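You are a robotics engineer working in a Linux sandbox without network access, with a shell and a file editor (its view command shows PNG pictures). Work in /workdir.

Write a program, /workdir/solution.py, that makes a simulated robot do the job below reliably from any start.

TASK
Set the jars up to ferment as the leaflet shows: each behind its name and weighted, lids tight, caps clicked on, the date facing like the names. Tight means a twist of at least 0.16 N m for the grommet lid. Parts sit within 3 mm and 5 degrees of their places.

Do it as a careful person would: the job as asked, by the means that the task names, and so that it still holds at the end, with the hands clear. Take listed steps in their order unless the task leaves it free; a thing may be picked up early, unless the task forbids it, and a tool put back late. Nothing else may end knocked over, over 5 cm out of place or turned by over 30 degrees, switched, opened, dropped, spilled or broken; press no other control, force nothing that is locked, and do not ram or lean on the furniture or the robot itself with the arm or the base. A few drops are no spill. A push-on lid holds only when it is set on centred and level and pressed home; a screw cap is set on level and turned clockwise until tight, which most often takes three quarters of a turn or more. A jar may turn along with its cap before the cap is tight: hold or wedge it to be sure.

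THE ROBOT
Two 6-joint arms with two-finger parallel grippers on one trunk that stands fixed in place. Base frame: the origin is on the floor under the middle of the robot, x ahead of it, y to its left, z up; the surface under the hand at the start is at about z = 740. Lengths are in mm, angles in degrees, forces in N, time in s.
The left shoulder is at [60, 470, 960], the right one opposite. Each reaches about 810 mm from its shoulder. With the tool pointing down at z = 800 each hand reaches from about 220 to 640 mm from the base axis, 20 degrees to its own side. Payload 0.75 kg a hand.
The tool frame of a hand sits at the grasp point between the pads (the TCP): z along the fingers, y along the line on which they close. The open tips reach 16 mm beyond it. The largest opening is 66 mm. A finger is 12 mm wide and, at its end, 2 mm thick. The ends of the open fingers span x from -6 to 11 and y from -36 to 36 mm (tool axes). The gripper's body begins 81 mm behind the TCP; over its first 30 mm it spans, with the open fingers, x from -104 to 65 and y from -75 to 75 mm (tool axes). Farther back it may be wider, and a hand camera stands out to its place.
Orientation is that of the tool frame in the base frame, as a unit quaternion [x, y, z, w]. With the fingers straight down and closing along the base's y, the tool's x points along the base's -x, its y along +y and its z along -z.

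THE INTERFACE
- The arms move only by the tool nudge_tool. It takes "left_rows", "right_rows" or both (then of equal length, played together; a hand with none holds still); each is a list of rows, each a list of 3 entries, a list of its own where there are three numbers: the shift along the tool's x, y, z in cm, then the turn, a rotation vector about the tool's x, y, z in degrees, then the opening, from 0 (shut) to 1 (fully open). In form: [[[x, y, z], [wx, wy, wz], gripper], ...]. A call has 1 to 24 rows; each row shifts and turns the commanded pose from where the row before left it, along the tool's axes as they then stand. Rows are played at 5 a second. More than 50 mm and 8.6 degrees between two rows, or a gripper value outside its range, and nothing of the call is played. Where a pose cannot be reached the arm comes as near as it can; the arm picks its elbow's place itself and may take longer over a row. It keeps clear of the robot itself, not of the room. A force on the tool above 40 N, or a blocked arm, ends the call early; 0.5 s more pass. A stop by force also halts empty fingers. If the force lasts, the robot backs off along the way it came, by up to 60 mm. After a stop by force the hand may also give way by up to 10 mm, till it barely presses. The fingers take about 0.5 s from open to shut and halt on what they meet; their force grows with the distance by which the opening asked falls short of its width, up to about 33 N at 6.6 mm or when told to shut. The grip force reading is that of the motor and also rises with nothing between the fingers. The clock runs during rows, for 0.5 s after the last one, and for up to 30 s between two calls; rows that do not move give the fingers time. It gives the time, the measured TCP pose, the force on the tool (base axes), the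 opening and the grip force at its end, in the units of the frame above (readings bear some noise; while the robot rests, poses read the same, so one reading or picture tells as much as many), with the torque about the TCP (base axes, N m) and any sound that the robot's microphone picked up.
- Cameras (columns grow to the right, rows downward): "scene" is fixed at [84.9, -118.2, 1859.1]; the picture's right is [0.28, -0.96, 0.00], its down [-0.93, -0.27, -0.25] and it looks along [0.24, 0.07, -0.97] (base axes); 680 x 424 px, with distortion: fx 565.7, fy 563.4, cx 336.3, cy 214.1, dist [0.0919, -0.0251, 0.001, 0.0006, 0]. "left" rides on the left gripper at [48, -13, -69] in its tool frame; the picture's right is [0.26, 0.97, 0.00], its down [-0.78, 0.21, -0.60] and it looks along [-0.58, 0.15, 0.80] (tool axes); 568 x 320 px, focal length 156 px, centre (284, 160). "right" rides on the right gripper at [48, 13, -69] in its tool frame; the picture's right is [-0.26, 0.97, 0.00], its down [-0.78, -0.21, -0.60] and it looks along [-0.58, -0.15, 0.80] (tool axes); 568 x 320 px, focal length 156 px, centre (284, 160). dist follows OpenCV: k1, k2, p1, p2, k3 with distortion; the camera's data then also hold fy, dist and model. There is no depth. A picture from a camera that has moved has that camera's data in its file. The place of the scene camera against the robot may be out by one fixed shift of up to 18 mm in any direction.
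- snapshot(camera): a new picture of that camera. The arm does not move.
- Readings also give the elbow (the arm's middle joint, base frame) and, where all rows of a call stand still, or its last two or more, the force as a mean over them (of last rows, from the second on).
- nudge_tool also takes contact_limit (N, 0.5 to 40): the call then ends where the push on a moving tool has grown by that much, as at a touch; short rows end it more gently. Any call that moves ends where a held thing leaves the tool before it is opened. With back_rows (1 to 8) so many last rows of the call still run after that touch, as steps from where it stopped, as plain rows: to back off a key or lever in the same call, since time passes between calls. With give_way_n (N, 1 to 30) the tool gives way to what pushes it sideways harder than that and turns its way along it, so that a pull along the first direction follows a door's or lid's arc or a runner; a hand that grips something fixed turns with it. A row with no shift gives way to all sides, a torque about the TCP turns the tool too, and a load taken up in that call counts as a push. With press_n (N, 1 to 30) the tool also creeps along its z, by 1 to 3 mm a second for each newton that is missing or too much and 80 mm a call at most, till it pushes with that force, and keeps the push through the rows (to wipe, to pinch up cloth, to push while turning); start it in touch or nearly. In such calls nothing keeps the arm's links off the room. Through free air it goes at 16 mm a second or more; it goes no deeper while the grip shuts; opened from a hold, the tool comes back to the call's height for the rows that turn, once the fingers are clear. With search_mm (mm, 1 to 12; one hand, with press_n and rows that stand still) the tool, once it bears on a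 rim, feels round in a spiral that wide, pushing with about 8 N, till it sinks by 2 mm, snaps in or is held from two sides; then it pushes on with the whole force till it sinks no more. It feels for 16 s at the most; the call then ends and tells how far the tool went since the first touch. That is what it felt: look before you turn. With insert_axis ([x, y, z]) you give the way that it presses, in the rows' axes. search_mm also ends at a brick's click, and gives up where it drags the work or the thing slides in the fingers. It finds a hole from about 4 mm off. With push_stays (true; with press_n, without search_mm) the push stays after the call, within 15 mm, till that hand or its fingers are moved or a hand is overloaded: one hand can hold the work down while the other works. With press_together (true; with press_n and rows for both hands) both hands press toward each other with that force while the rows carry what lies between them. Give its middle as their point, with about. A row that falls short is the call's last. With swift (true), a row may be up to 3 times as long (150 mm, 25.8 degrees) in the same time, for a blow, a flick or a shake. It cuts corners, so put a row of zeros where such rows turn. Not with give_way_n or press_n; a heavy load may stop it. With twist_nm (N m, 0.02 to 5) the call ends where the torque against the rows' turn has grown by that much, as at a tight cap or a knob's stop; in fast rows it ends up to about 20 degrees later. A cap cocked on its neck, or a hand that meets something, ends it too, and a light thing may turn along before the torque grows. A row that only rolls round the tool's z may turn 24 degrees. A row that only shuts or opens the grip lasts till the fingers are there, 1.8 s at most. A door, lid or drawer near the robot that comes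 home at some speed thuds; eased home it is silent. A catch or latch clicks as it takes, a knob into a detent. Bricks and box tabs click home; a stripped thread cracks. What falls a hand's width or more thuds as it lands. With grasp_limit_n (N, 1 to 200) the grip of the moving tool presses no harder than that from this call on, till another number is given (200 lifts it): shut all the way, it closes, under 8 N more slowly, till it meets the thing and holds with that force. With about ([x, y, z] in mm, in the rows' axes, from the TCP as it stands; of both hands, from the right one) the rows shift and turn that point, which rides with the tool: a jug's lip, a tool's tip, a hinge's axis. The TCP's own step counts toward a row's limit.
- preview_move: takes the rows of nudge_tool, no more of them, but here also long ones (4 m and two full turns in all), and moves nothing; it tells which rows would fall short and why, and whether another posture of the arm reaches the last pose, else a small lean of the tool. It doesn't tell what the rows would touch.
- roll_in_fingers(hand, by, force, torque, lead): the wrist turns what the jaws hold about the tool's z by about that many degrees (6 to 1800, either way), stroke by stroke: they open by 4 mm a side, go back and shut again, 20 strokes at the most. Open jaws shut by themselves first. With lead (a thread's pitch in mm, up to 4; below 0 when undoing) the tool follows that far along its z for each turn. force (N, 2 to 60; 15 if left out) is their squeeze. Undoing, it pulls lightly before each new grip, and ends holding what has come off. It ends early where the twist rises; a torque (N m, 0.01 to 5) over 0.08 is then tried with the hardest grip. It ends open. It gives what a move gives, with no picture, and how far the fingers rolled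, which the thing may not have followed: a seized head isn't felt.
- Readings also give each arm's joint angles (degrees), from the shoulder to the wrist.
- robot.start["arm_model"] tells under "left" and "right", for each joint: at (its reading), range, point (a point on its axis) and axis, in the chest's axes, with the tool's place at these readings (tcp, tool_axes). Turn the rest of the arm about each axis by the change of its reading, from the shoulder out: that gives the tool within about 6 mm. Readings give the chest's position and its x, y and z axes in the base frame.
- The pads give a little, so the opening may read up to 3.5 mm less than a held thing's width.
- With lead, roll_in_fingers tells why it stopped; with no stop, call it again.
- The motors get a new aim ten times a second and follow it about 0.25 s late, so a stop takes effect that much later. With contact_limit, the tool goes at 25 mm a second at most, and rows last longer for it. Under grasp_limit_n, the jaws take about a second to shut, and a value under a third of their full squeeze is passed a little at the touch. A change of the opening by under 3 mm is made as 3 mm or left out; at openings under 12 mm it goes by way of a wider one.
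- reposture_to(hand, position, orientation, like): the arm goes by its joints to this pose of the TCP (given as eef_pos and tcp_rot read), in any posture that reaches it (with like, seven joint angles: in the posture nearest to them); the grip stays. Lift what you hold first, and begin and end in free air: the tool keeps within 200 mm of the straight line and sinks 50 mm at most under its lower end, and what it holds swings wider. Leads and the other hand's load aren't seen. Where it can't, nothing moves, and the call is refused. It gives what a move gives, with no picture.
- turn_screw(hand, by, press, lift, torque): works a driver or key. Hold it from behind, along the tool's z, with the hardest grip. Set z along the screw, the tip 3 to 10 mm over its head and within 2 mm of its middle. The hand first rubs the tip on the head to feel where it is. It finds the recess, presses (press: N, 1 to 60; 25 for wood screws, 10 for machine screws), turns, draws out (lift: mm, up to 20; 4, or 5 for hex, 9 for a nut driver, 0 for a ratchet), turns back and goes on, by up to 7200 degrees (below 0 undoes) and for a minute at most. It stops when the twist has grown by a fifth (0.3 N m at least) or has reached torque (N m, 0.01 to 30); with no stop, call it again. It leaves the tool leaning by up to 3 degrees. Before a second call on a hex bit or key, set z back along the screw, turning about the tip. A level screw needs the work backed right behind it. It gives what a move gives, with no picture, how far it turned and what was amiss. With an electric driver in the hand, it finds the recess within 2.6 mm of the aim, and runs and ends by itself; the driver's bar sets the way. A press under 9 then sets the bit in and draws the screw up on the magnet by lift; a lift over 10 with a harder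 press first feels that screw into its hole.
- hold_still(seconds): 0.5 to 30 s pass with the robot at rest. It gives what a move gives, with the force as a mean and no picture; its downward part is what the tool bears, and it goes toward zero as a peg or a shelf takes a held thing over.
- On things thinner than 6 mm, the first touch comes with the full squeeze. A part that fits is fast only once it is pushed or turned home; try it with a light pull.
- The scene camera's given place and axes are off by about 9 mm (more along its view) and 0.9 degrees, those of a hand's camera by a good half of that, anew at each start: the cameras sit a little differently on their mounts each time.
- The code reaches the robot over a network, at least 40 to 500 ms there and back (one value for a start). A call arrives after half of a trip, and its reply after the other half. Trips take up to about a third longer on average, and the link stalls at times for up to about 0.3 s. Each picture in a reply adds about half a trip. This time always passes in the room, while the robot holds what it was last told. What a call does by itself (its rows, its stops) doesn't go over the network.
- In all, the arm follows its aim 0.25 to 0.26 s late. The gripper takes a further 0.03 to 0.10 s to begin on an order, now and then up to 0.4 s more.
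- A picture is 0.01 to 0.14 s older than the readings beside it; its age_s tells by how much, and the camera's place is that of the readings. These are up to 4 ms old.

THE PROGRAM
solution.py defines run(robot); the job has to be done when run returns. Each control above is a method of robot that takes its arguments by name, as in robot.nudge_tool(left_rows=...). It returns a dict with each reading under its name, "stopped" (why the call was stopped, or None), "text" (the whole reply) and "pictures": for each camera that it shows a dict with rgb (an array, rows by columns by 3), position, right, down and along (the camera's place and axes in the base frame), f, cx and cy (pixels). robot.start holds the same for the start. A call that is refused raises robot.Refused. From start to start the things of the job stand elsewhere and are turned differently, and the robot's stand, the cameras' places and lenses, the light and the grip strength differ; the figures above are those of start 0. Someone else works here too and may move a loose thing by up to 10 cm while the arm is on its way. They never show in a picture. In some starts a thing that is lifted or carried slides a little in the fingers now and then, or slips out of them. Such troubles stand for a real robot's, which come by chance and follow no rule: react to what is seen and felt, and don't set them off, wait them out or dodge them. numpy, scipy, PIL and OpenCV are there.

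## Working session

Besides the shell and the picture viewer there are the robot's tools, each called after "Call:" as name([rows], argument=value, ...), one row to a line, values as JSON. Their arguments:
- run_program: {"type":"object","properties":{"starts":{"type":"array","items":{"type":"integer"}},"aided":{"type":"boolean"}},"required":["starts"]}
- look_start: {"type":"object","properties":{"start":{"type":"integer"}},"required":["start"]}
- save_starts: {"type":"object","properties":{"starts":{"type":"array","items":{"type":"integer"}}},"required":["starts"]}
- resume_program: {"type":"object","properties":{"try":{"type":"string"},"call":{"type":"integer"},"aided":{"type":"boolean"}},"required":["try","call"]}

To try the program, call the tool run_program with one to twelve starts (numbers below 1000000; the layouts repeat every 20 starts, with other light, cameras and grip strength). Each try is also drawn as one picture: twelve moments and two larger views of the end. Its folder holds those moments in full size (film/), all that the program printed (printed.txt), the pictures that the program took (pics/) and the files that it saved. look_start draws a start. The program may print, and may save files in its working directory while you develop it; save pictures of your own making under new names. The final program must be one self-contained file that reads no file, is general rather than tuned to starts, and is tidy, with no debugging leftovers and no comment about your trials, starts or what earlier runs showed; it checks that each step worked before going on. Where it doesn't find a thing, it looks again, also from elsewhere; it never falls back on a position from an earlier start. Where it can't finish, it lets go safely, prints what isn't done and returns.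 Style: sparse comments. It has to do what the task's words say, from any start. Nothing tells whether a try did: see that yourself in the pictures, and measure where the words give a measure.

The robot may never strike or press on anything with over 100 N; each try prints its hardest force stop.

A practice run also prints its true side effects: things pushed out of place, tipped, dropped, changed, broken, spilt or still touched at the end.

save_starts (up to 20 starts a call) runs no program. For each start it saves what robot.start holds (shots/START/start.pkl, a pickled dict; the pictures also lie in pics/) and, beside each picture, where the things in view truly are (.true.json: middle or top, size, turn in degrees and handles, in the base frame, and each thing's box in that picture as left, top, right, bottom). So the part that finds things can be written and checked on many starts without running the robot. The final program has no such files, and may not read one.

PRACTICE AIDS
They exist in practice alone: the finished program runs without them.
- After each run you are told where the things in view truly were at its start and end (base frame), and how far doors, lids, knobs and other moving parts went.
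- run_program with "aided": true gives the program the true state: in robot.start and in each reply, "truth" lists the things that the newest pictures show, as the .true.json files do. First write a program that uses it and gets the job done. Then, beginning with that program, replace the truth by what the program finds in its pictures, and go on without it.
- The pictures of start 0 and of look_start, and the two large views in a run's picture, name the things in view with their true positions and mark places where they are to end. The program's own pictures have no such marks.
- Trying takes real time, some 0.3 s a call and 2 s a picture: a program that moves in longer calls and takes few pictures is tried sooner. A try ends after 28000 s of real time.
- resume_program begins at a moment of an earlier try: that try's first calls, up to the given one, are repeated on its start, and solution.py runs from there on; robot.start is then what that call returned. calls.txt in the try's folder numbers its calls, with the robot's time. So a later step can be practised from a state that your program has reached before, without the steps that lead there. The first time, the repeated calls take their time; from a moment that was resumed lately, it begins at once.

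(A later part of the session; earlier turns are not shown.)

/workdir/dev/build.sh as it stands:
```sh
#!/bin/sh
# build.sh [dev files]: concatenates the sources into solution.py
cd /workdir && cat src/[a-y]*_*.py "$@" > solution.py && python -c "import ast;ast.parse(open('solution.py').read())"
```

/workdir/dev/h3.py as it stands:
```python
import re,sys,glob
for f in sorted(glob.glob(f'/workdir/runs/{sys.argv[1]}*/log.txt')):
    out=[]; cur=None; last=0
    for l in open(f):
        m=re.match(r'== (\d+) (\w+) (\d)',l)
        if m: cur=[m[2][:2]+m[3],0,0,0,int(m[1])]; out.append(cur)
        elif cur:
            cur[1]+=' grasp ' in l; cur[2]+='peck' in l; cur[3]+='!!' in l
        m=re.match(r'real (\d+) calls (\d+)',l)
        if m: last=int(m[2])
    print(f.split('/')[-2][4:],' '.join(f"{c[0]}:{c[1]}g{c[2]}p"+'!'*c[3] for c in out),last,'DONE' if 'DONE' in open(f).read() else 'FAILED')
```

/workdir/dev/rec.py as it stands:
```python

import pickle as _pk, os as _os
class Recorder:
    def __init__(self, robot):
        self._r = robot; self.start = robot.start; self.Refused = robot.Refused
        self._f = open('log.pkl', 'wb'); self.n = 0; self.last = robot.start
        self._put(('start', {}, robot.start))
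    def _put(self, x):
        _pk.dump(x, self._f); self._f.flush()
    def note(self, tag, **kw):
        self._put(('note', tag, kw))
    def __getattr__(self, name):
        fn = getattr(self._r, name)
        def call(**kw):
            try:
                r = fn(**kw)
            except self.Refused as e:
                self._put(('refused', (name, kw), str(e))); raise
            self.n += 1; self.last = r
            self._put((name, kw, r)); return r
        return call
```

Call:
run_program(starts=[76,41,60,68,13,9,15,43], aided=true)

```text
start 76: the program ran to its end; ended at 143 s after 90 calls; force stops 0; side effects: none; picture: runs/026_start76/film.png
truly, at the start (base frame, mm): chili jar middle [435.0, 185.0, 804.0], turned -90.0 degrees; glass weight middle [290.0, 270.0, 765.0], turned -90.0 degrees; airlock middle [455.0, -320.0, 791.0], turned -90.0 degrees; mustard green jar middle [435.0, 95.0, 804.0], turned -90.0 degrees; glass weight middle [290.0, 190.0, 765.0], turned -90.0 degrees; airlock middle [455.0, -390.0, 791.0], turned -90.0 degrees; carrot jar middle [435.0, 275.0, 804.0], turned -90.0 degrees; glass weight middle [290.0, 110.0, 765.0], turned -90.0 degrees; airlock middle [455.0, -460.0, 791.0], turned -90.0 degrees; date slate middle [350.0, -355.0, 789.0], turned -90.0 degrees; grommet lid middle [463.0, -19.0, 767.0], turned -128.0 degrees; dust cap middle [255.0, -320.0, 760.0], turned -90.0 degrees; grommet lid middle [462.0, -149.0, 767.0], turned -54.0 degrees; dust cap middle [255.0, -395.0, 760.0], turned -90.0 degrees; grommet lid middle [448.0, -253.0, 767.0], turned -28.0 degrees; dust cap middle [258.0, -486.0, 760.0], turned 45.0 degrees
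truly, at the end (base frame, mm): chili jar middle [435.0, 185.0, 804.0], turned -90.0 degrees; glass weight middle [290.0, 270.0, 765.0], turned -90.0 degrees; airlock middle [455.0, -320.0, 791.0], turned -90.0 degrees; mustard green jar middle [435.0, 95.0, 804.0], turned -90.0 degrees; glass weight middle [290.0, 190.0, 765.0], turned -90.0 degrees; airlock middle [455.0, -390.0, 791.0], turned -90.0 degrees; carrot jar middle [435.0, 275.0, 804.0], turned -90.0 degrees; glass weight middle [290.0, 110.0, 765.0], turned -90.0 degrees; airlock middle [455.0, -460.0, 791.0], turned -90.0 degrees; date slate middle [345.0, -150.0, 799.0], turned -90.0 degrees; grommet lid middle [463.0, -19.0, 767.0], turned -128.0 degrees; dust cap middle [255.0, -320.0, 760.0], turned -90.0 degrees; grommet lid middle [462.0, -149.0, 767.0], turned -54.0 degrees; dust cap middle [255.0, -395.0, 760.0], turned -90.0 degrees; grommet lid middle [448.0, -253.0, 767.0], turned -28.0 degrees; dust cap middle [258.0, -486.0, 760.0], turned 45.0 degrees

start 41: the program ran to its end; ended at 149 s after 92 calls; force stops 0; side effects: none; picture: runs/026_start41/film.png
truly, at the start (base frame, mm): chili jar middle [485.0, 185.0, 804.0], turned -90.0 degrees; glass weight middle [340.0, 270.0, 765.0], turned -90.0 degrees; airlock middle [505.0, -320.0, 791.0], turned -90.0 degrees; mustard green jar middle [485.0, 95.0, 804.0], turned -90.0 degrees; glass weight middle [340.0, 190.0, 765.0], turned -90.0 degrees; airlock middle [505.0, -390.0, 791.0], turned -90.0 degrees; carrot jar middle [485.0, 275.0, 804.0], turned -90.0 degrees; glass weight middle [340.0, 110.0, 765.0], turned -90.0 degrees; airlock middle [505.0, -460.0, 791.0], turned -90.0 degrees;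 date slate middle [400.0, -355.0, 789.0], turned -90.0 degrees; grommet lid middle [495.0, 0.0, 767.0], turned -90.0 degrees; dust cap middle [305.0, -320.0, 760.0], turned -90.0 degrees; grommet lid middle [514.0, -83.0, 767.0], turned -2.0 degrees; dust cap middle [305.0, -395.0, 760.0], turned -90.0 degrees; grommet lid middle [497.0, -223.0, 767.0], turned -27.0 degrees; dust cap middle [305.0, -470.0, 760.0], turned -90.0 degrees
truly, at the end (base frame, mm): chili jar middle [485.0, 185.0, 804.0], turned -90.0 degrees; glass weight middle [340.0, 270.0, 765.0], turned -90.0 degrees; airlock middle [505.0, -320.0, 791.0], turned -90.0 degrees; mustard green jar middle [485.0, 95.0, 804.0], turned -90.0 degrees; glass weight middle [340.0, 190.0, 765.0], turned -90.0 degrees; airlock middle [505.0, -390.0, 791.0], turned -90.0 degrees; carrot jar middle [485.0, 275.0, 804.0], turned -90.0 degrees; glass weight middle [340.0, 110.0, 765.0], turned -90.0 degrees; airlock middle [505.0, -460.0, 791.0], turned -90.0 degrees; date slate middle [395.0, -150.0, 799.0], turned -90.0 degrees; grommet lid middle [495.0, 0.0, 767.0], turned -90.0 degrees; dust cap middle [305.0, -320.0, 760.0], turned -90.0 degrees; grommet lid middle [514.0, -83.0, 767.0], turned -2.0 degrees; dust cap middle [305.0, -395.0, 760.0], turned -90.0 degrees; grommet lid middle [497.0, -223.0, 767.0], turned -27.0 degrees; dust cap middle [305.0, -470.0, 760.0], turned -90.0 degrees

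start 60: the program ran to its end; ended at 161 s after 104 calls; force stops 0; side effects: none; picture: runs/026_start60/film.png
truly, at the start (base frame, mm): chili jar middle [435.0, 335.0, 804.0], turned -90.0 degrees; glass weight middle [290.0, 420.0, 765.0], turned -90.0 degrees; airlock middle [455.0, -170.0, 791.0], turned -90.0 degrees; mustard green jar middle [435.0, 245.0, 804.0], turned -90.0 degrees; glass weight middle [290.0, 340.0, 765.0], turned -90.0 degrees; airlock middle [455.0, -240.0, 791.0], turned -90.0 degrees; carrot jar middle [435.0, 425.0, 804.0], turned -90.0 degrees; glass weight middle [290.0, 260.0, 765.0], turned -90.0 degrees; airlock middle [455.0, -310.0, 791.0], turned -90.0 degrees; date slate middle [350.0, -205.0, 789.0], turned -90.0 degrees; grommet lid middle [432.0, 149.0, 767.0], turned -7.0 degrees; dust cap middle [255.0, -170.0, 760.0], turned -90.0 degrees; grommet lid middle [431.0, 39.0, 767.0], turned 125.0 degrees; dust cap middle [255.0, -245.0, 760.0], turned -90.0 degrees; grommet lid middle [454.0, -97.0, 767.0], turned -113.0 degrees; dust cap middle [252.0, -350.0, 760.0], turned 67.0 degrees
truly, at the end (base frame, mm): chili jar middle [435.0, 335.0, 804.0], turned -90.0 degrees; glass weight middle [290.0, 420.0, 765.0], turned -90.0 degrees; airlock middle [455.0, -170.0, 791.0], turned -90.0 degrees; mustard green jar middle [435.0, 245.0, 804.0], turned -90.0 degrees; glass weight middle [290.0, 340.0, 765.0], turned -90.0 degrees; airlock middle [455.0, -240.0, 791.0], turned -90.0 degrees; carrot jar middle [435.0, 425.0, 804.0], turned -90.0 degrees; glass weight middle [290.0, 260.0, 765.0], turned -90.0 degrees; airlock middle [455.0, -310.0, 791.0], turned -90.0 degrees; date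 slate middle [345.0, 0.0, 799.0], turned -90.0 degrees; grommet lid middle [432.0, 149.0, 767.0], turned -7.0 degrees; dust cap middle [255.0, -170.0, 760.0], turned -90.0 degrees; grommet lid middle [431.0, 39.0, 767.0], turned 125.0 degrees; dust cap middle [255.0, -245.0, 760.0], turned -90.0 degrees; grommet lid middle [454.0, -97.0, 767.0], turned -113.0 degrees; dust cap middle [252.0, -350.0, 760.0], turned 67.0 degrees

start 68: the program ran to its end; ended at 159 s after 85 calls; force stops 0; side effects: none; picture: runs/026_start68/film.png
truly, at the start (base frame, mm): chili jar middle [435.0, 235.0, 804.0], turned -90.0 degrees; glass weight middle [290.0, 320.0, 765.0], turned -90.0 degrees; airlock middle [455.0, -270.0, 791.0], turned -90.0 degrees; mustard green jar middle [435.0, 145.0, 804.0], turned -90.0 degrees; glass weight middle [290.0, 240.0, 765.0], turned -90.0 degrees; airlock middle [455.0, -340.0, 791.0], turned -90.0 degrees; carrot jar middle [448.0, 333.0, 804.0], turned -40.0 degrees; glass weight middle [290.0, 160.0, 765.0], turned -90.0 degrees; airlock middle [455.0, -410.0, 791.0], turned -90.0 degrees; date slate middle [350.0, -305.0, 789.0], turned -90.0 degrees; grommet lid middle [454.0, 33.0, 767.0], turned 30.0 degrees; dust cap middle [256.0, -280.0, 760.0], turned 98.0 degrees; grommet lid middle [445.0, -50.0, 767.0], turned -90.0 degrees; dust cap middle [255.0, -345.0, 760.0], turned -90.0 degrees; grommet lid middle [433.0, -178.0, 767.0], turned 128.0 degrees; dust cap middle [255.0, -420.0, 760.0], turned -90.0 degrees
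truly, at the end (base frame, mm): chili jar middle [435.0, 235.0, 804.0], turned -90.0 degrees; glass weight middle [290.0, 320.0, 765.0], turned -90.0 degrees; airlock middle [455.0, -270.0, 791.0], turned -90.0 degrees; mustard green jar middle [435.0, 145.0, 804.0], turned -90.0 degrees; glass weight middle [290.0, 240.0, 765.0], turned -90.0 degrees; airlock middle [455.0, -340.0, 791.0], turned -90.0 degrees; carrot jar middle [448.0, 333.0, 804.0], turned -40.0 degrees; glass weight middle [290.0, 160.0, 765.0], turned -90.0 degrees; airlock middle [455.0, -410.0, 791.0], turned -90.0 degrees; date slate middle [345.0, -100.0, 799.0], turned -90.0 degrees; grommet lid middle [454.0, 33.0, 767.0], turned 30.0 degrees; dust cap middle [256.0, -280.0, 760.0], turned 98.0 degrees; grommet lid middle [445.0, -50.0, 767.0], turned -90.0 degrees; dust cap middle [255.0, -345.0, 760.0], turned -90.0 degrees; grommet lid middle [433.0, -178.0, 767.0], turned 128.0 degrees; dust cap middle [255.0, -420.0, 760.0], turned -90.0 degrees

start 13: the program ran to its end; ended at 164 s after 99 calls; force stops 0; side effects: none; picture: runs/026_start13/film.png
truly, at the start (base frame, mm): chili jar middle [535.0, 335.0, 804.0], turned -90.0 degrees; glass weight middle [390.0, 406.0, 765.0], turned 55.0 degrees; airlock middle [555.0, -170.0, 791.0], turned -90.0 degrees; mustard green jar middle [535.0, 245.0, 804.0], turned -90.0 degrees; glass weight middle [390.0, 340.0, 765.0], turned -90.0 degrees; airlock middle [555.0, -240.0, 791.0], turned -90.0 degrees; carrot jar middle [535.0, 425.0, 804.0], turned -90.0 degrees; glass weight middle [405.0, 241.0, 765.0], turned 20.0 degrees; airlock middle [555.0, -310.0, 791.0], turned -90.0 degrees; date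 slate middle [450.0, -205.0, 789.0], turned -90.0 degrees; grommet lid middle [525.0, 131.0, 767.0], turned 32.0 degrees; dust cap middle [355.0, -170.0, 760.0], turned -90.0 degrees; grommet lid middle [536.0, 38.0, 767.0], turned 103.0 degrees; dust cap middle [355.0, -245.0, 760.0], turned -90.0 degrees; grommet lid middle [545.0, -50.0, 767.0], turned -90.0 degrees; dust cap middle [355.0, -320.0, 760.0], turned -90.0 degrees
truly, at the end (base frame, mm): chili jar middle [535.0, 335.0, 804.0], turned -90.0 degrees; glass weight middle [390.0, 406.0, 765.0], turned 55.0 degrees; airlock middle [555.0, -170.0, 791.0], turned -90.0 degrees; mustard green jar middle [535.0, 245.0, 804.0], turned -90.0 degrees; glass weight middle [390.0, 340.0, 765.0], turned -90.0 degrees; airlock middle [555.0, -240.0, 791.0], turned -90.0 degrees; carrot jar middle [535.0, 425.0, 804.0], turned -90.0 degrees; glass weight middle [405.0, 241.0, 765.0], turned 20.0 degrees; airlock middle [555.0, -310.0, 791.0], turned -90.0 degrees; date slate middle [445.0, 0.0, 799.0], turned -90.0 degrees; grommet lid middle [525.0, 131.0, 767.0], turned 32.0 degrees; dust cap middle [355.0, -170.0, 760.0], turned -90.0 degrees; grommet lid middle [536.0, 38.0, 767.0], turned 103.0 degrees; dust cap middle [355.0, -245.0, 760.0], turned -90.0 degrees; grommet lid middle [545.0, -50.0, 767.0], turned -90.0 degrees; dust cap middle [355.0, -320.0, 760.0], turned -90.0 degrees

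start 9: the program ran to its end; ended at 132 s after 83 calls; force stops 0; side effects: none; picture: runs/026_start9/film.png
truly, at the start (base frame, mm): chili jar middle [535.0, 135.0, 804.0], turned -90.0 degrees; glass weight middle [390.0, 220.0, 765.0], turned -90.0 degrees; airlock middle [555.0, -370.0, 791.0], turned -90.0 degrees; mustard green jar middle [535.0, 45.0, 804.0], turned -90.0 degrees; glass weight middle [390.0, 140.0, 765.0], turned -90.0 degrees; airlock middle [555.0, -440.0, 791.0], turned -90.0 degrees; carrot jar middle [530.0, 245.0, 804.0], turned -97.0 degrees; glass weight middle [390.0, 60.0, 765.0], turned -90.0 degrees; airlock middle [555.0, -510.0, 791.0], turned -90.0 degrees; date slate middle [450.0, -405.0, 789.0], turned -90.0 degrees; grommet lid middle [538.0, -61.0, 767.0], turned -121.0 degrees; dust cap middle [355.0, -370.0, 760.0], turned -90.0 degrees; grommet lid middle [545.0, -150.0, 767.0], turned -90.0 degrees; dust cap middle [355.0, -445.0, 760.0], turned -90.0 degrees; grommet lid middle [545.0, -250.0, 767.0], turned -90.0 degrees; dust cap middle [355.0, -551.0, 760.0], turned -13.0 degrees
truly, at the end (base frame, mm): chili jar middle [535.0, 135.0, 804.0], turned -90.0 degrees; glass weight middle [390.0, 220.0, 765.0], turned -90.0 degrees; airlock middle [555.0, -370.0, 791.0], turned -90.0 degrees; mustard green jar middle [535.0, 45.0, 804.0], turned -90.0 degrees; glass weight middle [390.0, 140.0, 765.0], turned -90.0 degrees; airlock middle [555.0, -440.0, 791.0], turned -90.0 degrees; carrot jar middle [530.0, 245.0, 804.0], turned -97.0 degrees; glass weight middle [390.0, 60.0, 765.0], turned -90.0 degrees; airlock middle [555.0, -510.0, 791.0], turned -90.0 degrees; date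 slate middle [445.0, -200.0, 799.0], turned -90.0 degrees; grommet lid middle [538.0, -61.0, 767.0], turned -121.0 degrees; dust cap middle [355.0, -370.0, 760.0], turned -90.0 degrees; grommet lid middle [545.0, -150.0, 767.0], turned -90.0 degrees; dust cap middle [355.0, -445.0, 760.0], turned -90.0 degrees; grommet lid middle [545.0, -250.0, 767.0], turned -90.0 degrees; dust cap middle [355.0, -551.0, 760.0], turned -13.0 degrees

start 15: the program ran to its end; ended at 168 s after 94 calls; force stops 0; side effects: none; picture: runs/026_start15/film.png
truly, at the start (base frame, mm): chili jar middle [535.0, 185.0, 804.0], turned -90.0 degrees; glass weight middle [407.0, 286.0, 765.0], turned -111.0 degrees; airlock middle [555.0, -320.0, 791.0], turned -90.0 degrees; mustard green jar middle [520.0, 105.0, 804.0], turned 105.0 degrees; glass weight middle [390.0, 190.0, 765.0], turned -90.0 degrees; airlock middle [555.0, -390.0, 791.0], turned -90.0 degrees; carrot jar middle [535.0, 275.0, 804.0], turned -90.0 degrees; glass weight middle [383.0, 91.0, 765.0], turned 147.0 degrees; airlock middle [555.0, -460.0, 791.0], turned -90.0 degrees; date slate middle [450.0, -355.0, 789.0], turned -90.0 degrees; grommet lid middle [545.0, 0.0, 767.0], turned -90.0 degrees; dust cap middle [371.0, -307.0, 760.0], turned 146.0 degrees; grommet lid middle [534.0, -79.0, 767.0], turned 8.0 degrees; dust cap middle [355.0, -395.0, 760.0], turned -90.0 degrees; grommet lid middle [550.0, -223.0, 767.0], turned 22.0 degrees; dust cap middle [363.0, -496.0, 760.0], turned -61.0 degrees
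truly, at the end (base frame, mm): chili jar middle [535.0, 185.0, 804.0], turned -90.0 degrees; glass weight middle [407.0, 286.0, 765.0], turned -111.0 degrees; airlock middle [555.0, -320.0, 791.0], turned -90.0 degrees; mustard green jar middle [520.0, 105.0, 804.0], turned 105.0 degrees; glass weight middle [390.0, 190.0, 765.0], turned -90.0 degrees; airlock middle [555.0, -390.0, 791.0], turned -90.0 degrees; carrot jar middle [535.0, 275.0, 804.0], turned -90.0 degrees; glass weight middle [383.0, 91.0, 765.0], turned 147.0 degrees; airlock middle [555.0, -460.0, 791.0], turned -90.0 degrees; date slate middle [445.0, -151.0, 799.0], turned -90.0 degrees; grommet lid middle [545.0, 0.0, 767.0], turned -90.0 degrees; dust cap middle [371.0, -307.0, 760.0], turned 146.0 degrees; grommet lid middle [534.0, -79.0, 767.0], turned 8.0 degrees; dust cap middle [355.0, -395.0, 760.0], turned -90.0 degrees; grommet lid middle [550.0, -223.0, 767.0], turned 22.0 degrees; dust cap middle [363.0, -496.0, 760.0], turned -61.0 degrees

start 43: the program ran to its end; ended at 143 s after 88 calls; force stops 0; side effects: none; picture: runs/026_start43/film.png
truly, at the start (base frame, mm): chili jar middle [435.0, 335.0, 804.0], turned -90.0 degrees; glass weight middle [290.0, 420.0, 765.0], turned -90.0 degrees; airlock middle [455.0, -170.0, 791.0], turned -90.0 degrees; mustard green jar middle [435.0, 245.0, 804.0], turned -90.0 degrees; glass weight middle [290.0, 340.0, 765.0], turned -90.0 degrees; airlock middle [455.0, -240.0, 791.0], turned -90.0 degrees; carrot jar middle [423.0, 416.0, 804.0], turned 148.0 degrees; glass weight middle [290.0, 260.0, 765.0], turned -90.0 degrees; airlock middle [455.0, -310.0, 791.0], turned -90.0 degrees; date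 slate middle [350.0, -205.0, 789.0], turned -90.0 degrees; grommet lid middle [445.0, 150.0, 767.0], turned -90.0 degrees; dust cap middle [255.0, -170.0, 760.0], turned -90.0 degrees; grommet lid middle [427.0, 62.0, 767.0], turned -137.0 degrees; dust cap middle [255.0, -245.0, 760.0], turned -90.0 degrees; grommet lid middle [431.0, -107.0, 767.0], turned -96.0 degrees; dust cap middle [255.0, -320.0, 760.0], turned -90.0 degrees
truly, at the end (base frame, mm): chili jar middle [435.0, 335.0, 804.0], turned -90.0 degrees; glass weight middle [290.0, 420.0, 765.0], turned -90.0 degrees; airlock middle [455.0, -170.0, 791.0], turned -90.0 degrees; mustard green jar middle [435.0, 245.0, 804.0], turned -90.0 degrees; glass weight middle [290.0, 340.0, 765.0], turned -90.0 degrees; airlock middle [455.0, -240.0, 791.0], turned -90.0 degrees; carrot jar middle [423.0, 416.0, 804.0], turned 148.0 degrees; glass weight middle [290.0, 260.0, 765.0], turned -90.0 degrees; airlock middle [455.0, -310.0, 791.0], turned -90.0 degrees; date slate middle [345.0, 0.0, 799.0], turned -90.0 degrees; grommet lid middle [445.0, 150.0, 767.0], turned -90.0 degrees; dust cap middle [255.0, -170.0, 760.0], turned -90.0 degrees; grommet lid middle [427.0, 62.0, 767.0], turned -137.0 degrees; dust cap middle [255.0, -245.0, 760.0], turned -90.0 degrees; grommet lid middle [431.0, -107.0, 767.0], turned -96.0 degrees; dust cap middle [255.0, -320.0, 760.0], turned -90.0 degrees
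```

```bash
cd /workdir; python dev/h3.py 026; for s in 76 60 13 15; do echo "-- $s"; sed -n '/^== /,$p' runs/026_start$s/log.txt | cut -c1-170; done
```

```text
start13 sl3:1g3p 99 DONE
start15 sl3:1g2p 94 DONE
start41 sl3:1g1p 92 DONE
start43 sl3:1g1p 88 DONE
start60 sl3:1g4p 104 DONE
start68 sl3:1g1p 85 DONE
start76 sl3:1g1p 90 DONE
start9 sl3:1g1p 83 DONE
-- 76
== 57 slate 3
  57 grasp slate right lean 0 at [ 357.4 -354.1  754. ] to [ 348.3 -148.4  764. ] trim [ 0.   0.7  0.6 -0.4  0.2  0. ]
   60 locate slate 0.93 moved [-0.6  1. ] e-t [1.  0.2 0. ] tilt 0
   62 locate slate 0.95 moved [ 0.1 -0.2] e-t [ 1.1 -0.   0. ] tilt 0
   hold [ 0.3  0.  52.6] open 48.8
   69 held True shift [ 1.4 -0.  -0.2] turn [-0.1 -1.8 -0.5] e-t [ 0.1 -0.2 -0.6] tilt 1 est 2.4
   69 caddy 0.93 [-0.5  0.1] 0.1
    peck True [ 0.2 -0.7 -4.4] F 1.1 push -3.0
   85 held True shift [-0.2 -0.1 -0.2] turn [-0.1  0.3  0.2] e-t [ 0.2 -0.  -0.1] tilt 1 est 0.3
   85 seated [ 0.6 -0.2  0. ] F [-0.2  1.4  7.1] e-t [0.2 0.  0. ] tilt 1
   let go at [ 0.6 -0.2  0. ] F [-0.2  1.4  7.1]
   89 locate slate 0.91 moved [ 0.2 -0.1] e-t [ 0.2 -0.   0. ] tilt 0
DONE
real 148 calls 90
-- 60
== 58 slate 3
  58 grasp slate right lean 0 at [ 344.4 -207.1  754. ] to [339.3  -1.7 764. ] trim [ 0.   0.7  0.6 -0.4  0.2  0. ]
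   62 locate slate 1.00 moved [0.5 0.4] e-t [1.1 0.1 0. ] tilt 0
   64 locate slate 0.97 moved [-0.2  0. ] e-t [1.  0.1 0. ] tilt 0
   hold [-1.1  0.  52.3] open 49.0
   71 held True shift [ 1.  -0.3  0.4] turn [-0.1 -1.4 -0.5] e-t [-0.  0. -0.] tilt 1 est 1.7
   71 caddy 1.00 [-0.5 -0.2] 0.0
    peck False [ 0.5  1.2 -0.5] F 7.0 push 0.4
    peck False [-0.8  1.  -0.7] F 8.9 push 0.4
    peck False [-0.1  1.3 -0.6] F 9.7 push 0.4
   87 held True shift [-0.3 -0.   0.2] turn [-0.1  0.2  0.2] e-t [ 0.  -0.2 -0.3] tilt 1 est 0.5
   87 caddy 1.00 [-0.4 -0.1] -0.0
    peck True [-0.8 -0.7 -5.2] F 2.1 push -3.0
   98 held True shift [-0.1  0.1 -0.1] turn [ 0.1  0.  -0.2] e-t [-0.7 -0.3 -0.6] tilt 0 est 0.3
   98 seated [-0.3 -0.2 -0.5] F [-0.9 -1.3  5.8] e-t [-0.7 -0.2 -0.5] tilt 0
   let go at [-0.3 -0.2 -0.5] F [-0.9 -1.3  5.8]
   102 locate slate 0.97 moved [ 1.  -0.4] e-t [ 0.7 -0.7  0. ] tilt 0
DONE
real 169 calls 104
-- 13
== 58 slate 3
  58 grasp slate right lean 5 at [ 446.7 -204.9  754. ] to [440.5   0.7 764. ] trim [ 0.   0.7  0.6 -0.4  0.2  0. ]
   62 locate slate 0.97 moved [-0.2  0. ] e-t [ 0.5 -0.6  0. ] tilt 0
   64 locate slate 0.97 moved [ 0.2 -0.3] e-t [ 0.8 -0.9  0. ] tilt 0
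   hold [ 3.1  0.  53.4] open 48.8
   71 held True shift [-0.3  0.  -0. ] turn [-0.  -0.  -0.4] e-t [ 1.1 -1.6 -0.7] tilt 0 est 0.6
   71 caddy 1.00 [-0.6 -1.1] 0.1
    peck False [ 1.6  0.5 -1. ] F 7.5 push 0.4
    peck False [-0.4  0.4 -0.7] F 4.8 push 0.4
    peck True [-1.2 -0.8 -6.2] F -0.2 push -1.5
   93 held True shift [-0.4 -0.1 -1.7] turn [-0.1  1.8  0.1] e-t [ 0.5 -1.4 -2.8] tilt 0 est 1.8
   93 seated [ 0.2 -0.3 -1.1] F [0.4 0.  7.5] e-t [-0.3 -1.4 -1.1] tilt 0
   let go at [ 0.2 -0.3 -1.1] F [0.4 0.  7.5]
   97 locate slate 1.00 moved [0.6 0.6] e-t [ 0.4 -1.   0. ] tilt 0
DONE
real 169 calls 99
-- 15
== 57 slate 3
  57 grasp slate right lean 0 at [ 454.2 -355.6  754. ] to [ 448.8 -150.2  764. ] trim [ 0.   0.7  0.6 -0.4  0.2  0. ]
   60 locate slate 0.98 moved [1.4 0.1] e-t [ 1.7 -0.3  0. ] tilt 0
   63 locate slate 0.98 moved [ 0.1 -0. ] e-t [ 1.8 -0.3  0. ] tilt 0
   hold [-1.3  0.  53.5] open 48.8
   70 held True shift [ 1.1 -0.4 -0.9] turn [-0.2 -0.7 -0.4] e-t [ 2.7  1.  -0.3] tilt 1 est 1.5
   70 caddy 0.98 [-0.  -0.2] 0.1
    peck False [-0.8 -0.1 -1.5] F 8.0 push 0.4
    peck True [ 0.4 -1.1 -4.4] F 2.7 push -3.0
   89 held True shift [-0.4 -0.1 -0.3] turn [-0.1  0.5  0.2] e-t [ 1.1  0.4 -1.7] tilt 0 est 0.5
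   89 seated [ 1.1 -0.4 -1.4] F [-0.3 -0.5  4. ] e-t [ 1.2  0.5 -1.4] tilt 0
   let go at [ 1.1 -0.4 -1.4] F [-0.3 -0.5  4. ]
   93 locate slate 0.95 moved [-0.4 -0.1] e-t [0.7 0.4 0. ] tilt 0
DONE
real 167 calls 94
```

```bash
cd /workdir; dev/build.sh dev/rec.py dev/y1.py; df -h /workdir | tail -1; du -sh runs
```

```text
/dev/vda        252G  3.8G   78G   5% /
2.1G	runs
```

Call:
run_program(starts=[33,55,44,76,41,68,60,54,51,49], aided=true)

```text
start 33: the program ran to its end; ended at 3083 s after 2042 calls; force stops 0; side effects: none; picture: runs/027_start33/film.png
truly, at the start (base frame, mm): chili jar middle [535.0, 335.0, 804.0], turned -90.0 degrees; glass weight middle [390.0, 406.0, 765.0], turned 55.0 degrees; airlock middle [555.0, -170.0, 791.0], turned -90.0 degrees; mustard green jar middle [535.0, 245.0, 804.0], turned -90.0 degrees; glass weight middle [390.0, 340.0, 765.0], turned -90.0 degrees; airlock middle [555.0, -240.0, 791.0], turned -90.0 degrees; carrot jar middle [535.0, 425.0, 804.0], turned -90.0 degrees; glass weight middle [405.0, 241.0, 765.0], turned 20.0 degrees; airlock middle [555.0, -310.0, 791.0], turned -90.0 degrees; date slate middle [450.0, -205.0, 789.0], turned -90.0 degrees; grommet lid middle [525.0, 131.0, 767.0], turned 32.0 degrees; dust cap middle [355.0, -170.0, 760.0], turned -90.0 degrees; grommet lid middle [536.0, 38.0, 767.0], turned 103.0 degrees; dust cap middle [355.0, -245.0, 760.0], turned -90.0 degrees; grommet lid middle [545.0, -50.0, 767.0], turned -90.0 degrees; dust cap middle [355.0, -320.0, 760.0], turned -90.0 degrees
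truly, at the end (base frame, mm): chili jar middle [400.0, 150.0, 814.0], turned -136.0 degrees; glass weight middle [400.0, 151.0, 851.0], turned 6.0 degrees; airlock middle [400.0, 150.0, 898.0], turned -32.0 degrees; mustard green jar middle [399.0, 50.0, 814.0], turned -173.0 degrees; glass weight middle [399.0, 49.0, 851.0], turned -144.0 degrees; airlock middle [399.0, 50.0, 898.0], turned -46.0 degrees; carrot jar middle [400.0, -49.0, 814.0], turned -125.0 degrees; glass weight middle [400.0, -50.0, 851.0], turned -1.0 degrees; airlock middle [400.0, -49.0, 898.0], turned -86.0 degrees; date slate middle [444.0, -1.0, 799.0], turned -90.0 degrees; grommet lid middle [400.0, 150.0, 866.0], turned -11.0 degrees; dust cap middle [400.0, 150.0, 930.0], turned 135.0 degrees; grommet lid middle [399.0, 50.0, 866.0], turned 73.0 degrees; dust cap middle [399.0, 50.0, 930.0], turned -78.0 degrees; grommet lid middle [400.0, -49.0, 866.0], turned -126.0 degrees; dust cap middle [400.0, -49.0, 930.0], turned -66.0 degrees
138 the jar is not where it was.
881 the airlock did not go into its seat.
1097 the airlock did not go into its seat.
1311 the airlock did not go into its seat.
1552 the fingers did not get round the cap.
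1876 the cap and its seat are not in sight.
1954 the right arm cannot get there.

start 55: the program ran to its end; ended at 1380 s after 963 calls; force stops 0; side effects: none; picture: runs/027_start55/film.png
truly, at the start (base frame, mm): chili jar middle [535.0, 185.0, 804.0], turned -90.0 degrees; glass weight middle [407.0, 286.0, 765.0], turned -111.0 degrees; airlock middle [555.0, -320.0, 791.0], turned -90.0 degrees; mustard green jar middle [520.0, 105.0, 804.0], turned 105.0 degrees; glass weight middle [390.0, 190.0, 765.0], turned -90.0 degrees; airlock middle [555.0, -390.0, 791.0], turned -90.0 degrees; carrot jar middle [535.0, 275.0, 804.0], turned -90.0 degrees; glass weight middle [383.0, 91.0, 765.0], turned 147.0 degrees; airlock middle [555.0, -460.0, 791.0], turned -90.0 degrees; date slate middle [450.0, -355.0, 789.0], turned -90.0 degrees; grommet lid middle [545.0, 0.0, 767.0], turned -90.0 degrees; dust cap middle [371.0, -307.0, 760.0], turned 146.0 degrees; grommet lid middle [534.0, -79.0, 767.0], turned 8.0 degrees; dust cap middle [355.0, -395.0, 760.0], turned -90.0 degrees; grommet lid middle [550.0, -223.0, 767.0], turned 22.0 degrees; dust cap middle [363.0, -496.0, 760.0], turned -61.0 degrees
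truly, at the end (base frame, mm): chili jar middle [400.0, -1.0, 814.0], turned 109.0 degrees; glass weight middle [400.0, 1.0, 851.0], turned 86.0 degrees; airlock middle [400.0, -1.0, 898.0], turned -39.0 degrees; mustard green jar middle [401.0, -100.0, 814.0], turned 43.0 degrees; glass weight middle [399.0, -99.0, 851.0], turned -80.0 degrees; airlock middle [401.0, -100.0, 898.0], turned -91.0 degrees; carrot jar middle [400.0, -200.0, 814.0], turned -157.0 degrees; glass weight middle [400.0, -200.0, 851.0], turned 151.0 degrees; airlock middle [401.0, -200.0, 898.0], turned -63.0 degrees; grommet lid middle [400.0, -1.0, 866.0], turned 117.0 degrees; dust cap middle [400.0, -1.0, 930.0], turned 172.0 degrees; grommet lid middle [401.0, -100.0, 866.0], turned -38.0 degrees; dust cap middle [401.0, -100.0, 930.0], turned -56.0 degrees; grommet lid middle [400.0, -200.0, 866.0], turned -17.0 degrees; dust cap middle [401.0, -200.0, 930.0], turned -17.0 degrees
263 the jar is not where it was.

start 44: the program ran to its end; ended at 1129 s after 803 calls; force stops 0; side effects: none; picture: runs/027_start44/film.png
truly, at the start (base frame, mm): chili jar middle [535.0, 235.0, 804.0], turned -90.0 degrees; glass weight middle [390.0, 320.0, 765.0], turned -90.0 degrees; airlock middle [555.0, -270.0, 791.0], turned -90.0 degrees; mustard green jar middle [532.0, 128.0, 804.0], turned 71.0 degrees; glass weight middle [390.0, 240.0, 765.0], turned -90.0 degrees; airlock middle [555.0, -340.0, 791.0], turned -90.0 degrees; carrot jar middle [535.0, 325.0, 804.0], turned -90.0 degrees; glass weight middle [390.0, 160.0, 765.0], turned -90.0 degrees; airlock middle [555.0, -410.0, 791.0], turned -90.0 degrees; date slate middle [450.0, -305.0,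 789.0], turned -90.0 degrees; grommet lid middle [545.0, 50.0, 767.0], turned -90.0 degrees; dust cap middle [364.0, -282.0, 760.0], turned -18.0 degrees; grommet lid middle [545.0, -50.0, 767.0], turned -90.0 degrees; dust cap middle [355.0, -345.0, 760.0], turned -90.0 degrees; grommet lid middle [545.0, -150.0, 767.0], turned -90.0 degrees; dust cap middle [355.0, -420.0, 760.0], turned -90.0 degrees
truly, at the end (base frame, mm): chili jar middle [399.0, 49.0, 814.0], turned -134.0 degrees; glass weight middle [397.0, 49.0, 851.0], turned -134.0 degrees; airlock middle [399.0, 49.0, 898.0], turned -42.0 degrees; mustard green jar middle [401.0, -50.0, 814.0], turned 43.0 degrees; airlock middle [401.0, -50.0, 898.0], turned -84.0 degrees; carrot jar middle [400.0, -150.0, 814.0], turned -164.0 degrees; glass weight middle [399.0, -149.0, 851.0], turned -47.0 degrees; airlock middle [400.0, -150.0, 898.0], turned -55.0 degrees; date slate middle [445.0, -100.0, 799.0], turned -90.0 degrees; grommet lid middle [399.0, 49.0, 866.0], turned -137.0 degrees; dust cap middle [399.0, 49.0, 930.0], turned -8.0 degrees; grommet lid middle [401.0, -50.0, 866.0], turned -120.0 degrees; grommet lid middle [400.0, -150.0, 866.0], turned -138.0 degrees; dust cap middle [400.0, -150.0, 930.0], turned -56.0 degrees

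start 76: the program ran to its end; ended at 1225 s after 845 calls; force stops 0; side effects: none; picture: runs/027_start76/film.png
truly, at the start (base frame, mm): chili jar middle [435.0, 185.0, 804.0], turned -90.0 degrees; glass weight middle [290.0, 270.0, 765.0], turned -90.0 degrees; airlock middle [455.0, -320.0, 791.0], turned -90.0 degrees; mustard green jar middle [435.0, 95.0, 804.0], turned -90.0 degrees; glass weight middle [290.0, 190.0, 765.0], turned -90.0 degrees; airlock middle [455.0, -390.0, 791.0], turned -90.0 degrees; carrot jar middle [435.0, 275.0, 804.0], turned -90.0 degrees; glass weight middle [290.0, 110.0, 765.0], turned -90.0 degrees; airlock middle [455.0, -460.0, 791.0], turned -90.0 degrees; date slate middle [350.0, -355.0, 789.0], turned -90.0 degrees; grommet lid middle [463.0, -19.0, 767.0], turned -128.0 degrees; dust cap middle [255.0, -320.0, 760.0], turned -90.0 degrees; grommet lid middle [462.0, -149.0, 767.0], turned -54.0 degrees; dust cap middle [255.0, -395.0, 760.0], turned -90.0 degrees; grommet lid middle [448.0, -253.0, 767.0], turned -28.0 degrees; dust cap middle [258.0, -486.0, 760.0], turned 45.0 degrees
truly, at the end (base frame, mm): chili jar middle [301.0, -1.0, 814.0], turned -132.0 degrees; glass weight middle [301.0, -2.0, 851.0], turned -129.0 degrees; airlock middle [301.0, -1.0, 898.0], turned -79.0 degrees; mustard green jar middle [301.0, -101.0, 814.0], turned -114.0 degrees; airlock middle [301.0, -101.0, 898.0], turned -89.0 degrees; carrot jar middle [300.0, -202.0, 814.0], turned -179.0 degrees; glass weight middle [299.0, -203.0, 851.0], turned -48.0 degrees; airlock middle [300.0, -202.0, 898.0], turned -44.0 degrees; date slate middle [345.0, -151.0, 799.0], turned -90.0 degrees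; grommet lid middle [301.0, -1.0, 866.0], turned -145.0 degrees; dust cap middle [301.0, -1.0, 930.0], turned -68.0 degrees; grommet lid middle [301.0, -101.0, 866.0], turned -63.0 degrees; dust cap middle [301.0, -101.0, 930.0], turned -53.0 degrees; grommet lid middle [300.0, -202.0, 866.0], turned -131.0 degrees; dust cap middle [300.0, -202.0, 930.0], turned 96.0 degrees; fermenting set leaflet middle [668.0, -324.0, 873.0], turned -88.0 degrees

start 41: the program ran to its end; ended at 1249 s after 823 calls; force stops 0; side effects: none; picture: runs/027_start41/film.png
truly, at the start (base frame, mm): chili jar middle [485.0, 185.0, 804.0], turned -90.0 degrees; glass weight middle [340.0, 270.0, 765.0], turned -90.0 degrees; airlock middle [505.0, -320.0, 791.0], turned -90.0 degrees; mustard green jar middle [485.0, 95.0, 804.0], turned -90.0 degrees; glass weight middle [340.0, 190.0, 765.0], turned -90.0 degrees; airlock middle [505.0, -390.0, 791.0], turned -90.0 degrees; carrot jar middle [485.0, 275.0, 804.0], turned -90.0 degrees; glass weight middle [340.0, 110.0, 765.0], turned -90.0 degrees; airlock middle [505.0, -460.0, 791.0], turned -90.0 degrees; date slate middle [400.0, -355.0, 789.0], turned -90.0 degrees; grommet lid middle [495.0, 0.0, 767.0], turned -90.0 degrees; dust cap middle [305.0, -320.0, 760.0], turned -90.0 degrees; grommet lid middle [514.0, -83.0, 767.0], turned -2.0 degrees; dust cap middle [305.0, -395.0, 760.0], turned -90.0 degrees; grommet lid middle [497.0, -223.0, 767.0], turned -27.0 degrees; dust cap middle [305.0, -470.0, 760.0], turned -90.0 degrees
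truly, at the end (base frame, mm): chili jar middle [349.0, -1.0, 814.0], turned -127.0 degrees; glass weight middle [349.0, -3.0, 851.0], turned -131.0 degrees; airlock middle [350.0, -1.0, 898.0], turned -79.0 degrees; mustard green jar middle [350.0, -101.0, 814.0], turned -103.0 degrees; glass weight middle [352.0, -101.0, 851.0], turned -159.0 degrees; airlock middle [350.0, -100.0, 898.0], turned -88.0 degrees; carrot jar middle [350.0, -200.0, 814.0], turned 167.0 degrees; glass weight middle [351.0, -201.0, 851.0], turned -164.0 degrees; airlock middle [350.0, -200.0, 898.0], turned -49.0 degrees; date slate middle [395.0, -150.0, 799.0], turned -90.0 degrees; grommet lid middle [349.0, -1.0, 866.0], turned -122.0 degrees; dust cap middle [350.0, -1.0, 930.0], turned -64.0 degrees; grommet lid middle [350.0, -101.0, 866.0], turned -26.0 degrees; dust cap middle [350.0, -100.0, 930.0], turned -55.0 degrees; grommet lid middle [350.0, -200.0, 866.0], turned -107.0 degrees; dust cap middle [350.0, -200.0, 930.0], turned -47.0 degrees

start 68: the program ran to its end; ended at 1257 s after 708 calls; force stops 0; side effects: none; picture: runs/027_start68/film.png
truly, at the start (base frame, mm): chili jar middle [435.0, 235.0, 804.0], turned -90.0 degrees; glass weight middle [290.0, 320.0, 765.0], turned -90.0 degrees; airlock middle [455.0, -270.0, 791.0], turned -90.0 degrees; mustard green jar middle [435.0, 145.0, 804.0], turned -90.0 degrees; glass weight middle [290.0, 240.0, 765.0], turned -90.0 degrees; airlock middle [455.0, -340.0, 791.0], turned -90.0 degrees; carrot jar middle [448.0, 333.0, 804.0], turned -40.0 degrees; glass weight middle [290.0, 160.0, 765.0], turned -90.0 degrees; airlock middle [455.0, -410.0, 791.0], turned -90.0 degrees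; date slate middle [350.0, -305.0, 789.0], turned -90.0 degrees; grommet lid middle [454.0, 33.0, 767.0], turned 30.0 degrees; dust cap middle [256.0, -280.0, 760.0], turned 98.0 degrees; grommet lid middle [445.0, -50.0, 767.0], turned -90.0 degrees; dust cap middle [255.0, -345.0, 760.0], turned -90.0 degrees; grommet lid middle [433.0, -178.0, 767.0], turned 128.0 degrees; dust cap middle [255.0, -420.0, 760.0], turned -90.0 degrees
truly, at the end (base frame, mm): chili jar middle [299.0, 49.0, 814.0], turned -135.0 degrees; glass weight middle [300.0, 49.0, 851.0], turned -134.0 degrees; airlock middle [299.0, 49.0, 898.0], turned -69.0 degrees; mustard green jar middle [301.0, -51.0, 814.0], turned -128.0 degrees; airlock middle [301.0, -51.0, 898.0], turned -78.0 degrees; carrot jar middle [300.0, -151.0, 814.0], turned -84.0 degrees; glass weight middle [300.0, -151.0, 851.0], turned -32.0 degrees; airlock middle [300.0, -152.0, 898.0], turned -47.0 degrees; date slate middle [345.0, -101.0, 799.0], turned -89.0 degrees; grommet lid middle [299.0, 49.0, 866.0], turned -18.0 degrees; dust cap middle [299.0, 49.0, 930.0], turned 74.0 degrees; grommet lid middle [301.0, -51.0, 866.0], turned -114.0 degrees; dust cap middle [301.0, -51.0, 930.0], turned -77.0 degrees; grommet lid middle [300.0, -151.0, 866.0], turned 84.0 degrees; dust cap middle [300.0, -152.0, 930.0], turned -37.0 degrees

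start 60: the program ran to its end; ended at 1107 s after 757 calls; force stops 0; side effects: none; picture: runs/027_start60/film.png
truly, at the start (base frame, mm): chili jar middle [435.0, 335.0, 804.0], turned -90.0 degrees; glass weight middle [290.0, 420.0, 765.0], turned -90.0 degrees; airlock middle [455.0, -170.0, 791.0], turned -90.0 degrees; mustard green jar middle [435.0, 245.0, 804.0], turned -90.0 degrees; glass weight middle [290.0, 340.0, 765.0], turned -90.0 degrees; airlock middle [455.0, -240.0, 791.0], turned -90.0 degrees; carrot jar middle [435.0, 425.0, 804.0], turned -90.0 degrees; glass weight middle [290.0, 260.0, 765.0], turned -90.0 degrees; airlock middle [455.0, -310.0, 791.0], turned -90.0 degrees; date slate middle [350.0, -205.0, 789.0], turned -90.0 degrees; grommet lid middle [432.0, 149.0, 767.0], turned -7.0 degrees; dust cap middle [255.0, -170.0, 760.0], turned -90.0 degrees; grommet lid middle [431.0, 39.0, 767.0], turned 125.0 degrees; dust cap middle [255.0, -245.0, 760.0], turned -90.0 degrees; grommet lid middle [454.0, -97.0, 767.0], turned -113.0 degrees; dust cap middle [252.0, -350.0, 760.0], turned 67.0 degrees
truly, at the end (base frame, mm): chili jar middle [299.0, 150.0, 814.0], turned -146.0 degrees; airlock middle [299.0, 150.0, 898.0], turned -30.0 degrees; mustard green jar middle [299.0, 51.0, 814.0], turned -118.0 degrees; airlock middle [299.0, 51.0, 898.0], turned -69.0 degrees; carrot jar middle [299.0, -50.0, 814.0], turned -143.0 degrees; airlock middle [299.0, -50.0, 898.0], turned -81.0 degrees; date slate middle [344.0, 0.0, 799.0], turned -89.0 degrees; grommet lid middle [299.0, 51.0, 866.0], turned -58.0 degrees; dust cap middle [299.0, 150.0, 930.0], turned -175.0 degrees; grommet lid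 middle [299.0, -50.0, 866.0], turned 88.0 degrees; dust cap middle [299.0, 51.0, 930.0], turned -150.0 degrees; grommet lid middle [299.0, 150.0, 866.0], turned -50.0 degrees; dust cap middle [299.0, -50.0, 930.0], turned 110.0 degrees; fermenting set leaflet middle [652.0, -288.0, 873.0], turned -90.0 degrees
371 the lid is not where it was.

start 54: the program ran to its end; ended at 1231 s after 700 calls; force stops 0; side effects: none; picture: runs/027_start54/film.png
truly, at the start (base frame, mm): chili jar middle [435.0, 235.0, 804.0], turned -90.0 degrees; glass weight middle [290.0, 320.0, 765.0], turned -90.0 degrees; airlock middle [455.0, -270.0, 791.0], turned -90.0 degrees; mustard green jar middle [435.0, 145.0, 804.0], turned -90.0 degrees; glass weight middle [290.0, 240.0, 765.0], turned -90.0 degrees; airlock middle [455.0, -340.0, 791.0], turned -90.0 degrees; carrot jar middle [435.0, 325.0, 804.0], turned -90.0 degrees; glass weight middle [290.0, 160.0, 765.0], turned -90.0 degrees; airlock middle [455.0, -410.0, 791.0], turned -90.0 degrees; date slate middle [350.0, -305.0, 789.0], turned -90.0 degrees; grommet lid middle [445.0, 50.0, 767.0], turned -90.0 degrees; dust cap middle [255.0, -270.0, 760.0], turned -90.0 degrees; grommet lid middle [439.0, -40.0, 767.0], turned 106.0 degrees; dust cap middle [255.0, -345.0, 760.0], turned -90.0 degrees; grommet lid middle [434.0, -171.0, 767.0], turned -67.0 degrees; dust cap middle [255.0, -420.0, 760.0], turned -90.0 degrees
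truly, at the end (base frame, mm): chili jar middle [299.0, 50.0, 814.0], turned -141.0 degrees; glass weight middle [298.0, 50.0, 851.0], turned -140.0 degrees; airlock middle [299.0, 49.0, 898.0], turned -67.0 degrees; mustard green jar middle [300.0, -49.0, 814.0], turned -127.0 degrees; airlock middle [300.0, -49.0, 898.0], turned -78.0 degrees; carrot jar middle [300.0, -150.0, 814.0], turned -116.0 degrees; glass weight middle [300.0, -149.0, 851.0], turned -39.0 degrees; airlock middle [300.0, -150.0, 898.0], turned -47.0 degrees; date slate middle [345.0, -100.0, 799.0], turned -90.0 degrees; grommet lid middle [299.0, 50.0, 866.0], turned -143.0 degrees; dust cap middle [299.0, 49.0, 930.0], turned -131.0 degrees; grommet lid middle [300.0, -49.0, 866.0], turned 91.0 degrees; dust cap middle [300.0, -49.0, 930.0], turned -64.0 degrees; grommet lid middle [300.0, -150.0, 866.0], turned -95.0 degrees; dust cap middle [300.0, -150.0, 930.0], turned -37.0 degrees; fermenting set leaflet middle [675.0, -307.0, 873.0], turned -99.0 degrees

start 51: the program ran to its end; ended at 1320 s after 880 calls; force stops 0; side effects: none; picture: runs/027_start51/film.png
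truly, at the start (base frame, mm): chili jar middle [435.0, 335.0, 804.0], turned -90.0 degrees; glass weight middle [290.0, 420.0, 765.0], turned -90.0 degrees; airlock middle [455.0, -170.0, 791.0], turned -90.0 degrees; mustard green jar middle [435.0, 245.0, 804.0], turned -90.0 degrees; glass weight middle [290.0, 340.0, 765.0], turned -90.0 degrees; airlock middle [455.0, -240.0, 791.0], turned -90.0 degrees; carrot jar middle [439.0, 413.0, 804.0], turned -2.0 degrees; glass weight middle [290.0, 260.0, 765.0], turned -90.0 degrees; airlock middle [455.0, -310.0, 791.0], turned -90.0 degrees; date slate middle [350.0, -205.0, 789.0], turned -90.0 degrees; grommet lid middle [462.0, 131.0, 767.0], turned -57.0 degrees; dust cap middle [255.0, -170.0, 760.0], turned -90.0 degrees; grommet lid middle [464.0, 39.0, 767.0], turned 114.0 degrees; dust cap middle [255.0, -245.0, 760.0], turned -90.0 degrees; grommet lid middle [445.0, -50.0, 767.0], turned -90.0 degrees; dust cap middle [257.0, -346.0, 760.0], turned 32.0 degrees
truly, at the end (base frame, mm): chili jar middle [300.0, 150.0, 814.0], turned -147.0 degrees; airlock middle [300.0, 150.0, 898.0], turned -33.0 degrees; mustard green jar middle [300.0, 49.0, 814.0], turned -151.0 degrees; airlock middle [300.0, 49.0, 898.0], turned -71.0 degrees; carrot jar middle [301.0, -50.0, 814.0], turned -66.0 degrees; airlock middle [301.0, -49.0, 898.0], turned -81.0 degrees; date slate middle [344.0, 0.0, 799.0], turned -90.0 degrees; grommet lid middle [300.0, 150.0, 866.0], turned -108.0 degrees; dust cap middle [300.0, 150.0, 930.0], turned -159.0 degrees; grommet lid middle [300.0, 49.0, 866.0], turned 27.0 degrees; dust cap middle [300.0, 49.0, 930.0], turned -123.0 degrees; grommet lid middle [301.0, -50.0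, 866.0], turned -115.0 degrees; dust cap middle [301.0, -49.0, 930.0], turned 89.0 degrees
157 stopped in row 4 (left hand): the held thing left the tool; the commanded pose is now the measured one.

start 49: the program ran to its end; ended at 1262 s after 875 calls; force stops 0; side effects: none; picture: runs/027_start49/film.png
truly, at the start (base frame, mm): chili jar middle [535.0, 135.0, 804.0], turned -90.0 degrees; glass weight middle [390.0, 220.0, 765.0], turned -90.0 degrees; airlock middle [555.0, -370.0, 791.0], turned -90.0 degrees; mustard green jar middle [535.0, 45.0, 804.0], turned -90.0 degrees; glass weight middle [390.0, 140.0, 765.0], turned -90.0 degrees; airlock middle [555.0, -440.0, 791.0], turned -90.0 degrees; carrot jar middle [530.0, 245.0, 804.0], turned -97.0 degrees; glass weight middle [390.0, 60.0, 765.0], turned -90.0 degrees; airlock middle [555.0, -510.0, 791.0], turned -90.0 degrees; date slate middle [450.0, -405.0, 789.0], turned -90.0 degrees; grommet lid middle [538.0, -61.0, 767.0], turned -121.0 degrees; dust cap middle [355.0, -370.0, 760.0], turned -90.0 degrees; grommet lid middle [545.0, -150.0, 767.0], turned -90.0 degrees; dust cap middle [355.0, -445.0, 760.0], turned -90.0 degrees; grommet lid middle [545.0, -250.0, 767.0], turned -90.0 degrees; dust cap middle [355.0, -551.0, 760.0], turned -13.0 degrees
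truly, at the end (base frame, mm): chili jar middle [400.0, -51.0, 814.0], turned -132.0 degrees; glass weight middle [399.0, -52.0, 851.0], turned -130.0 degrees; airlock middle [400.0, -51.0, 898.0], turned -94.0 degrees; mustard green jar middle [400.0, -150.0, 814.0], turned -157.0 degrees; glass weight middle [398.0, -149.0, 851.0], turned -173.0 degrees; airlock middle [400.0, -150.0, 898.0], turned -50.0 degrees; carrot jar middle [400.0, -251.0, 814.0], turned -179.0 degrees; glass weight middle [399.0, -252.0, 851.0], turned -87.0 degrees; airlock middle [400.0, -252.0, 898.0], turned -52.0 degrees; grommet lid middle [400.0, -51.0, 866.0], turned -152.0 degrees; dust cap middle [400.0, -51.0, 930.0], turned -58.0 degrees; grommet lid middle [400.0, -150.0, 866.0], turned -135.0 degrees; dust cap middle [400.0, -150.0, 930.0], turned -52.0 degrees; grommet lid middle [400.0, -251.0, 866.0], turned -136.0 degrees; dust cap middle [400.0, -252.0, 930.0], turned 37.0 degrees; jar caddy middle [407.0, -151.0, 772.0], turned -90.0 degrees
```

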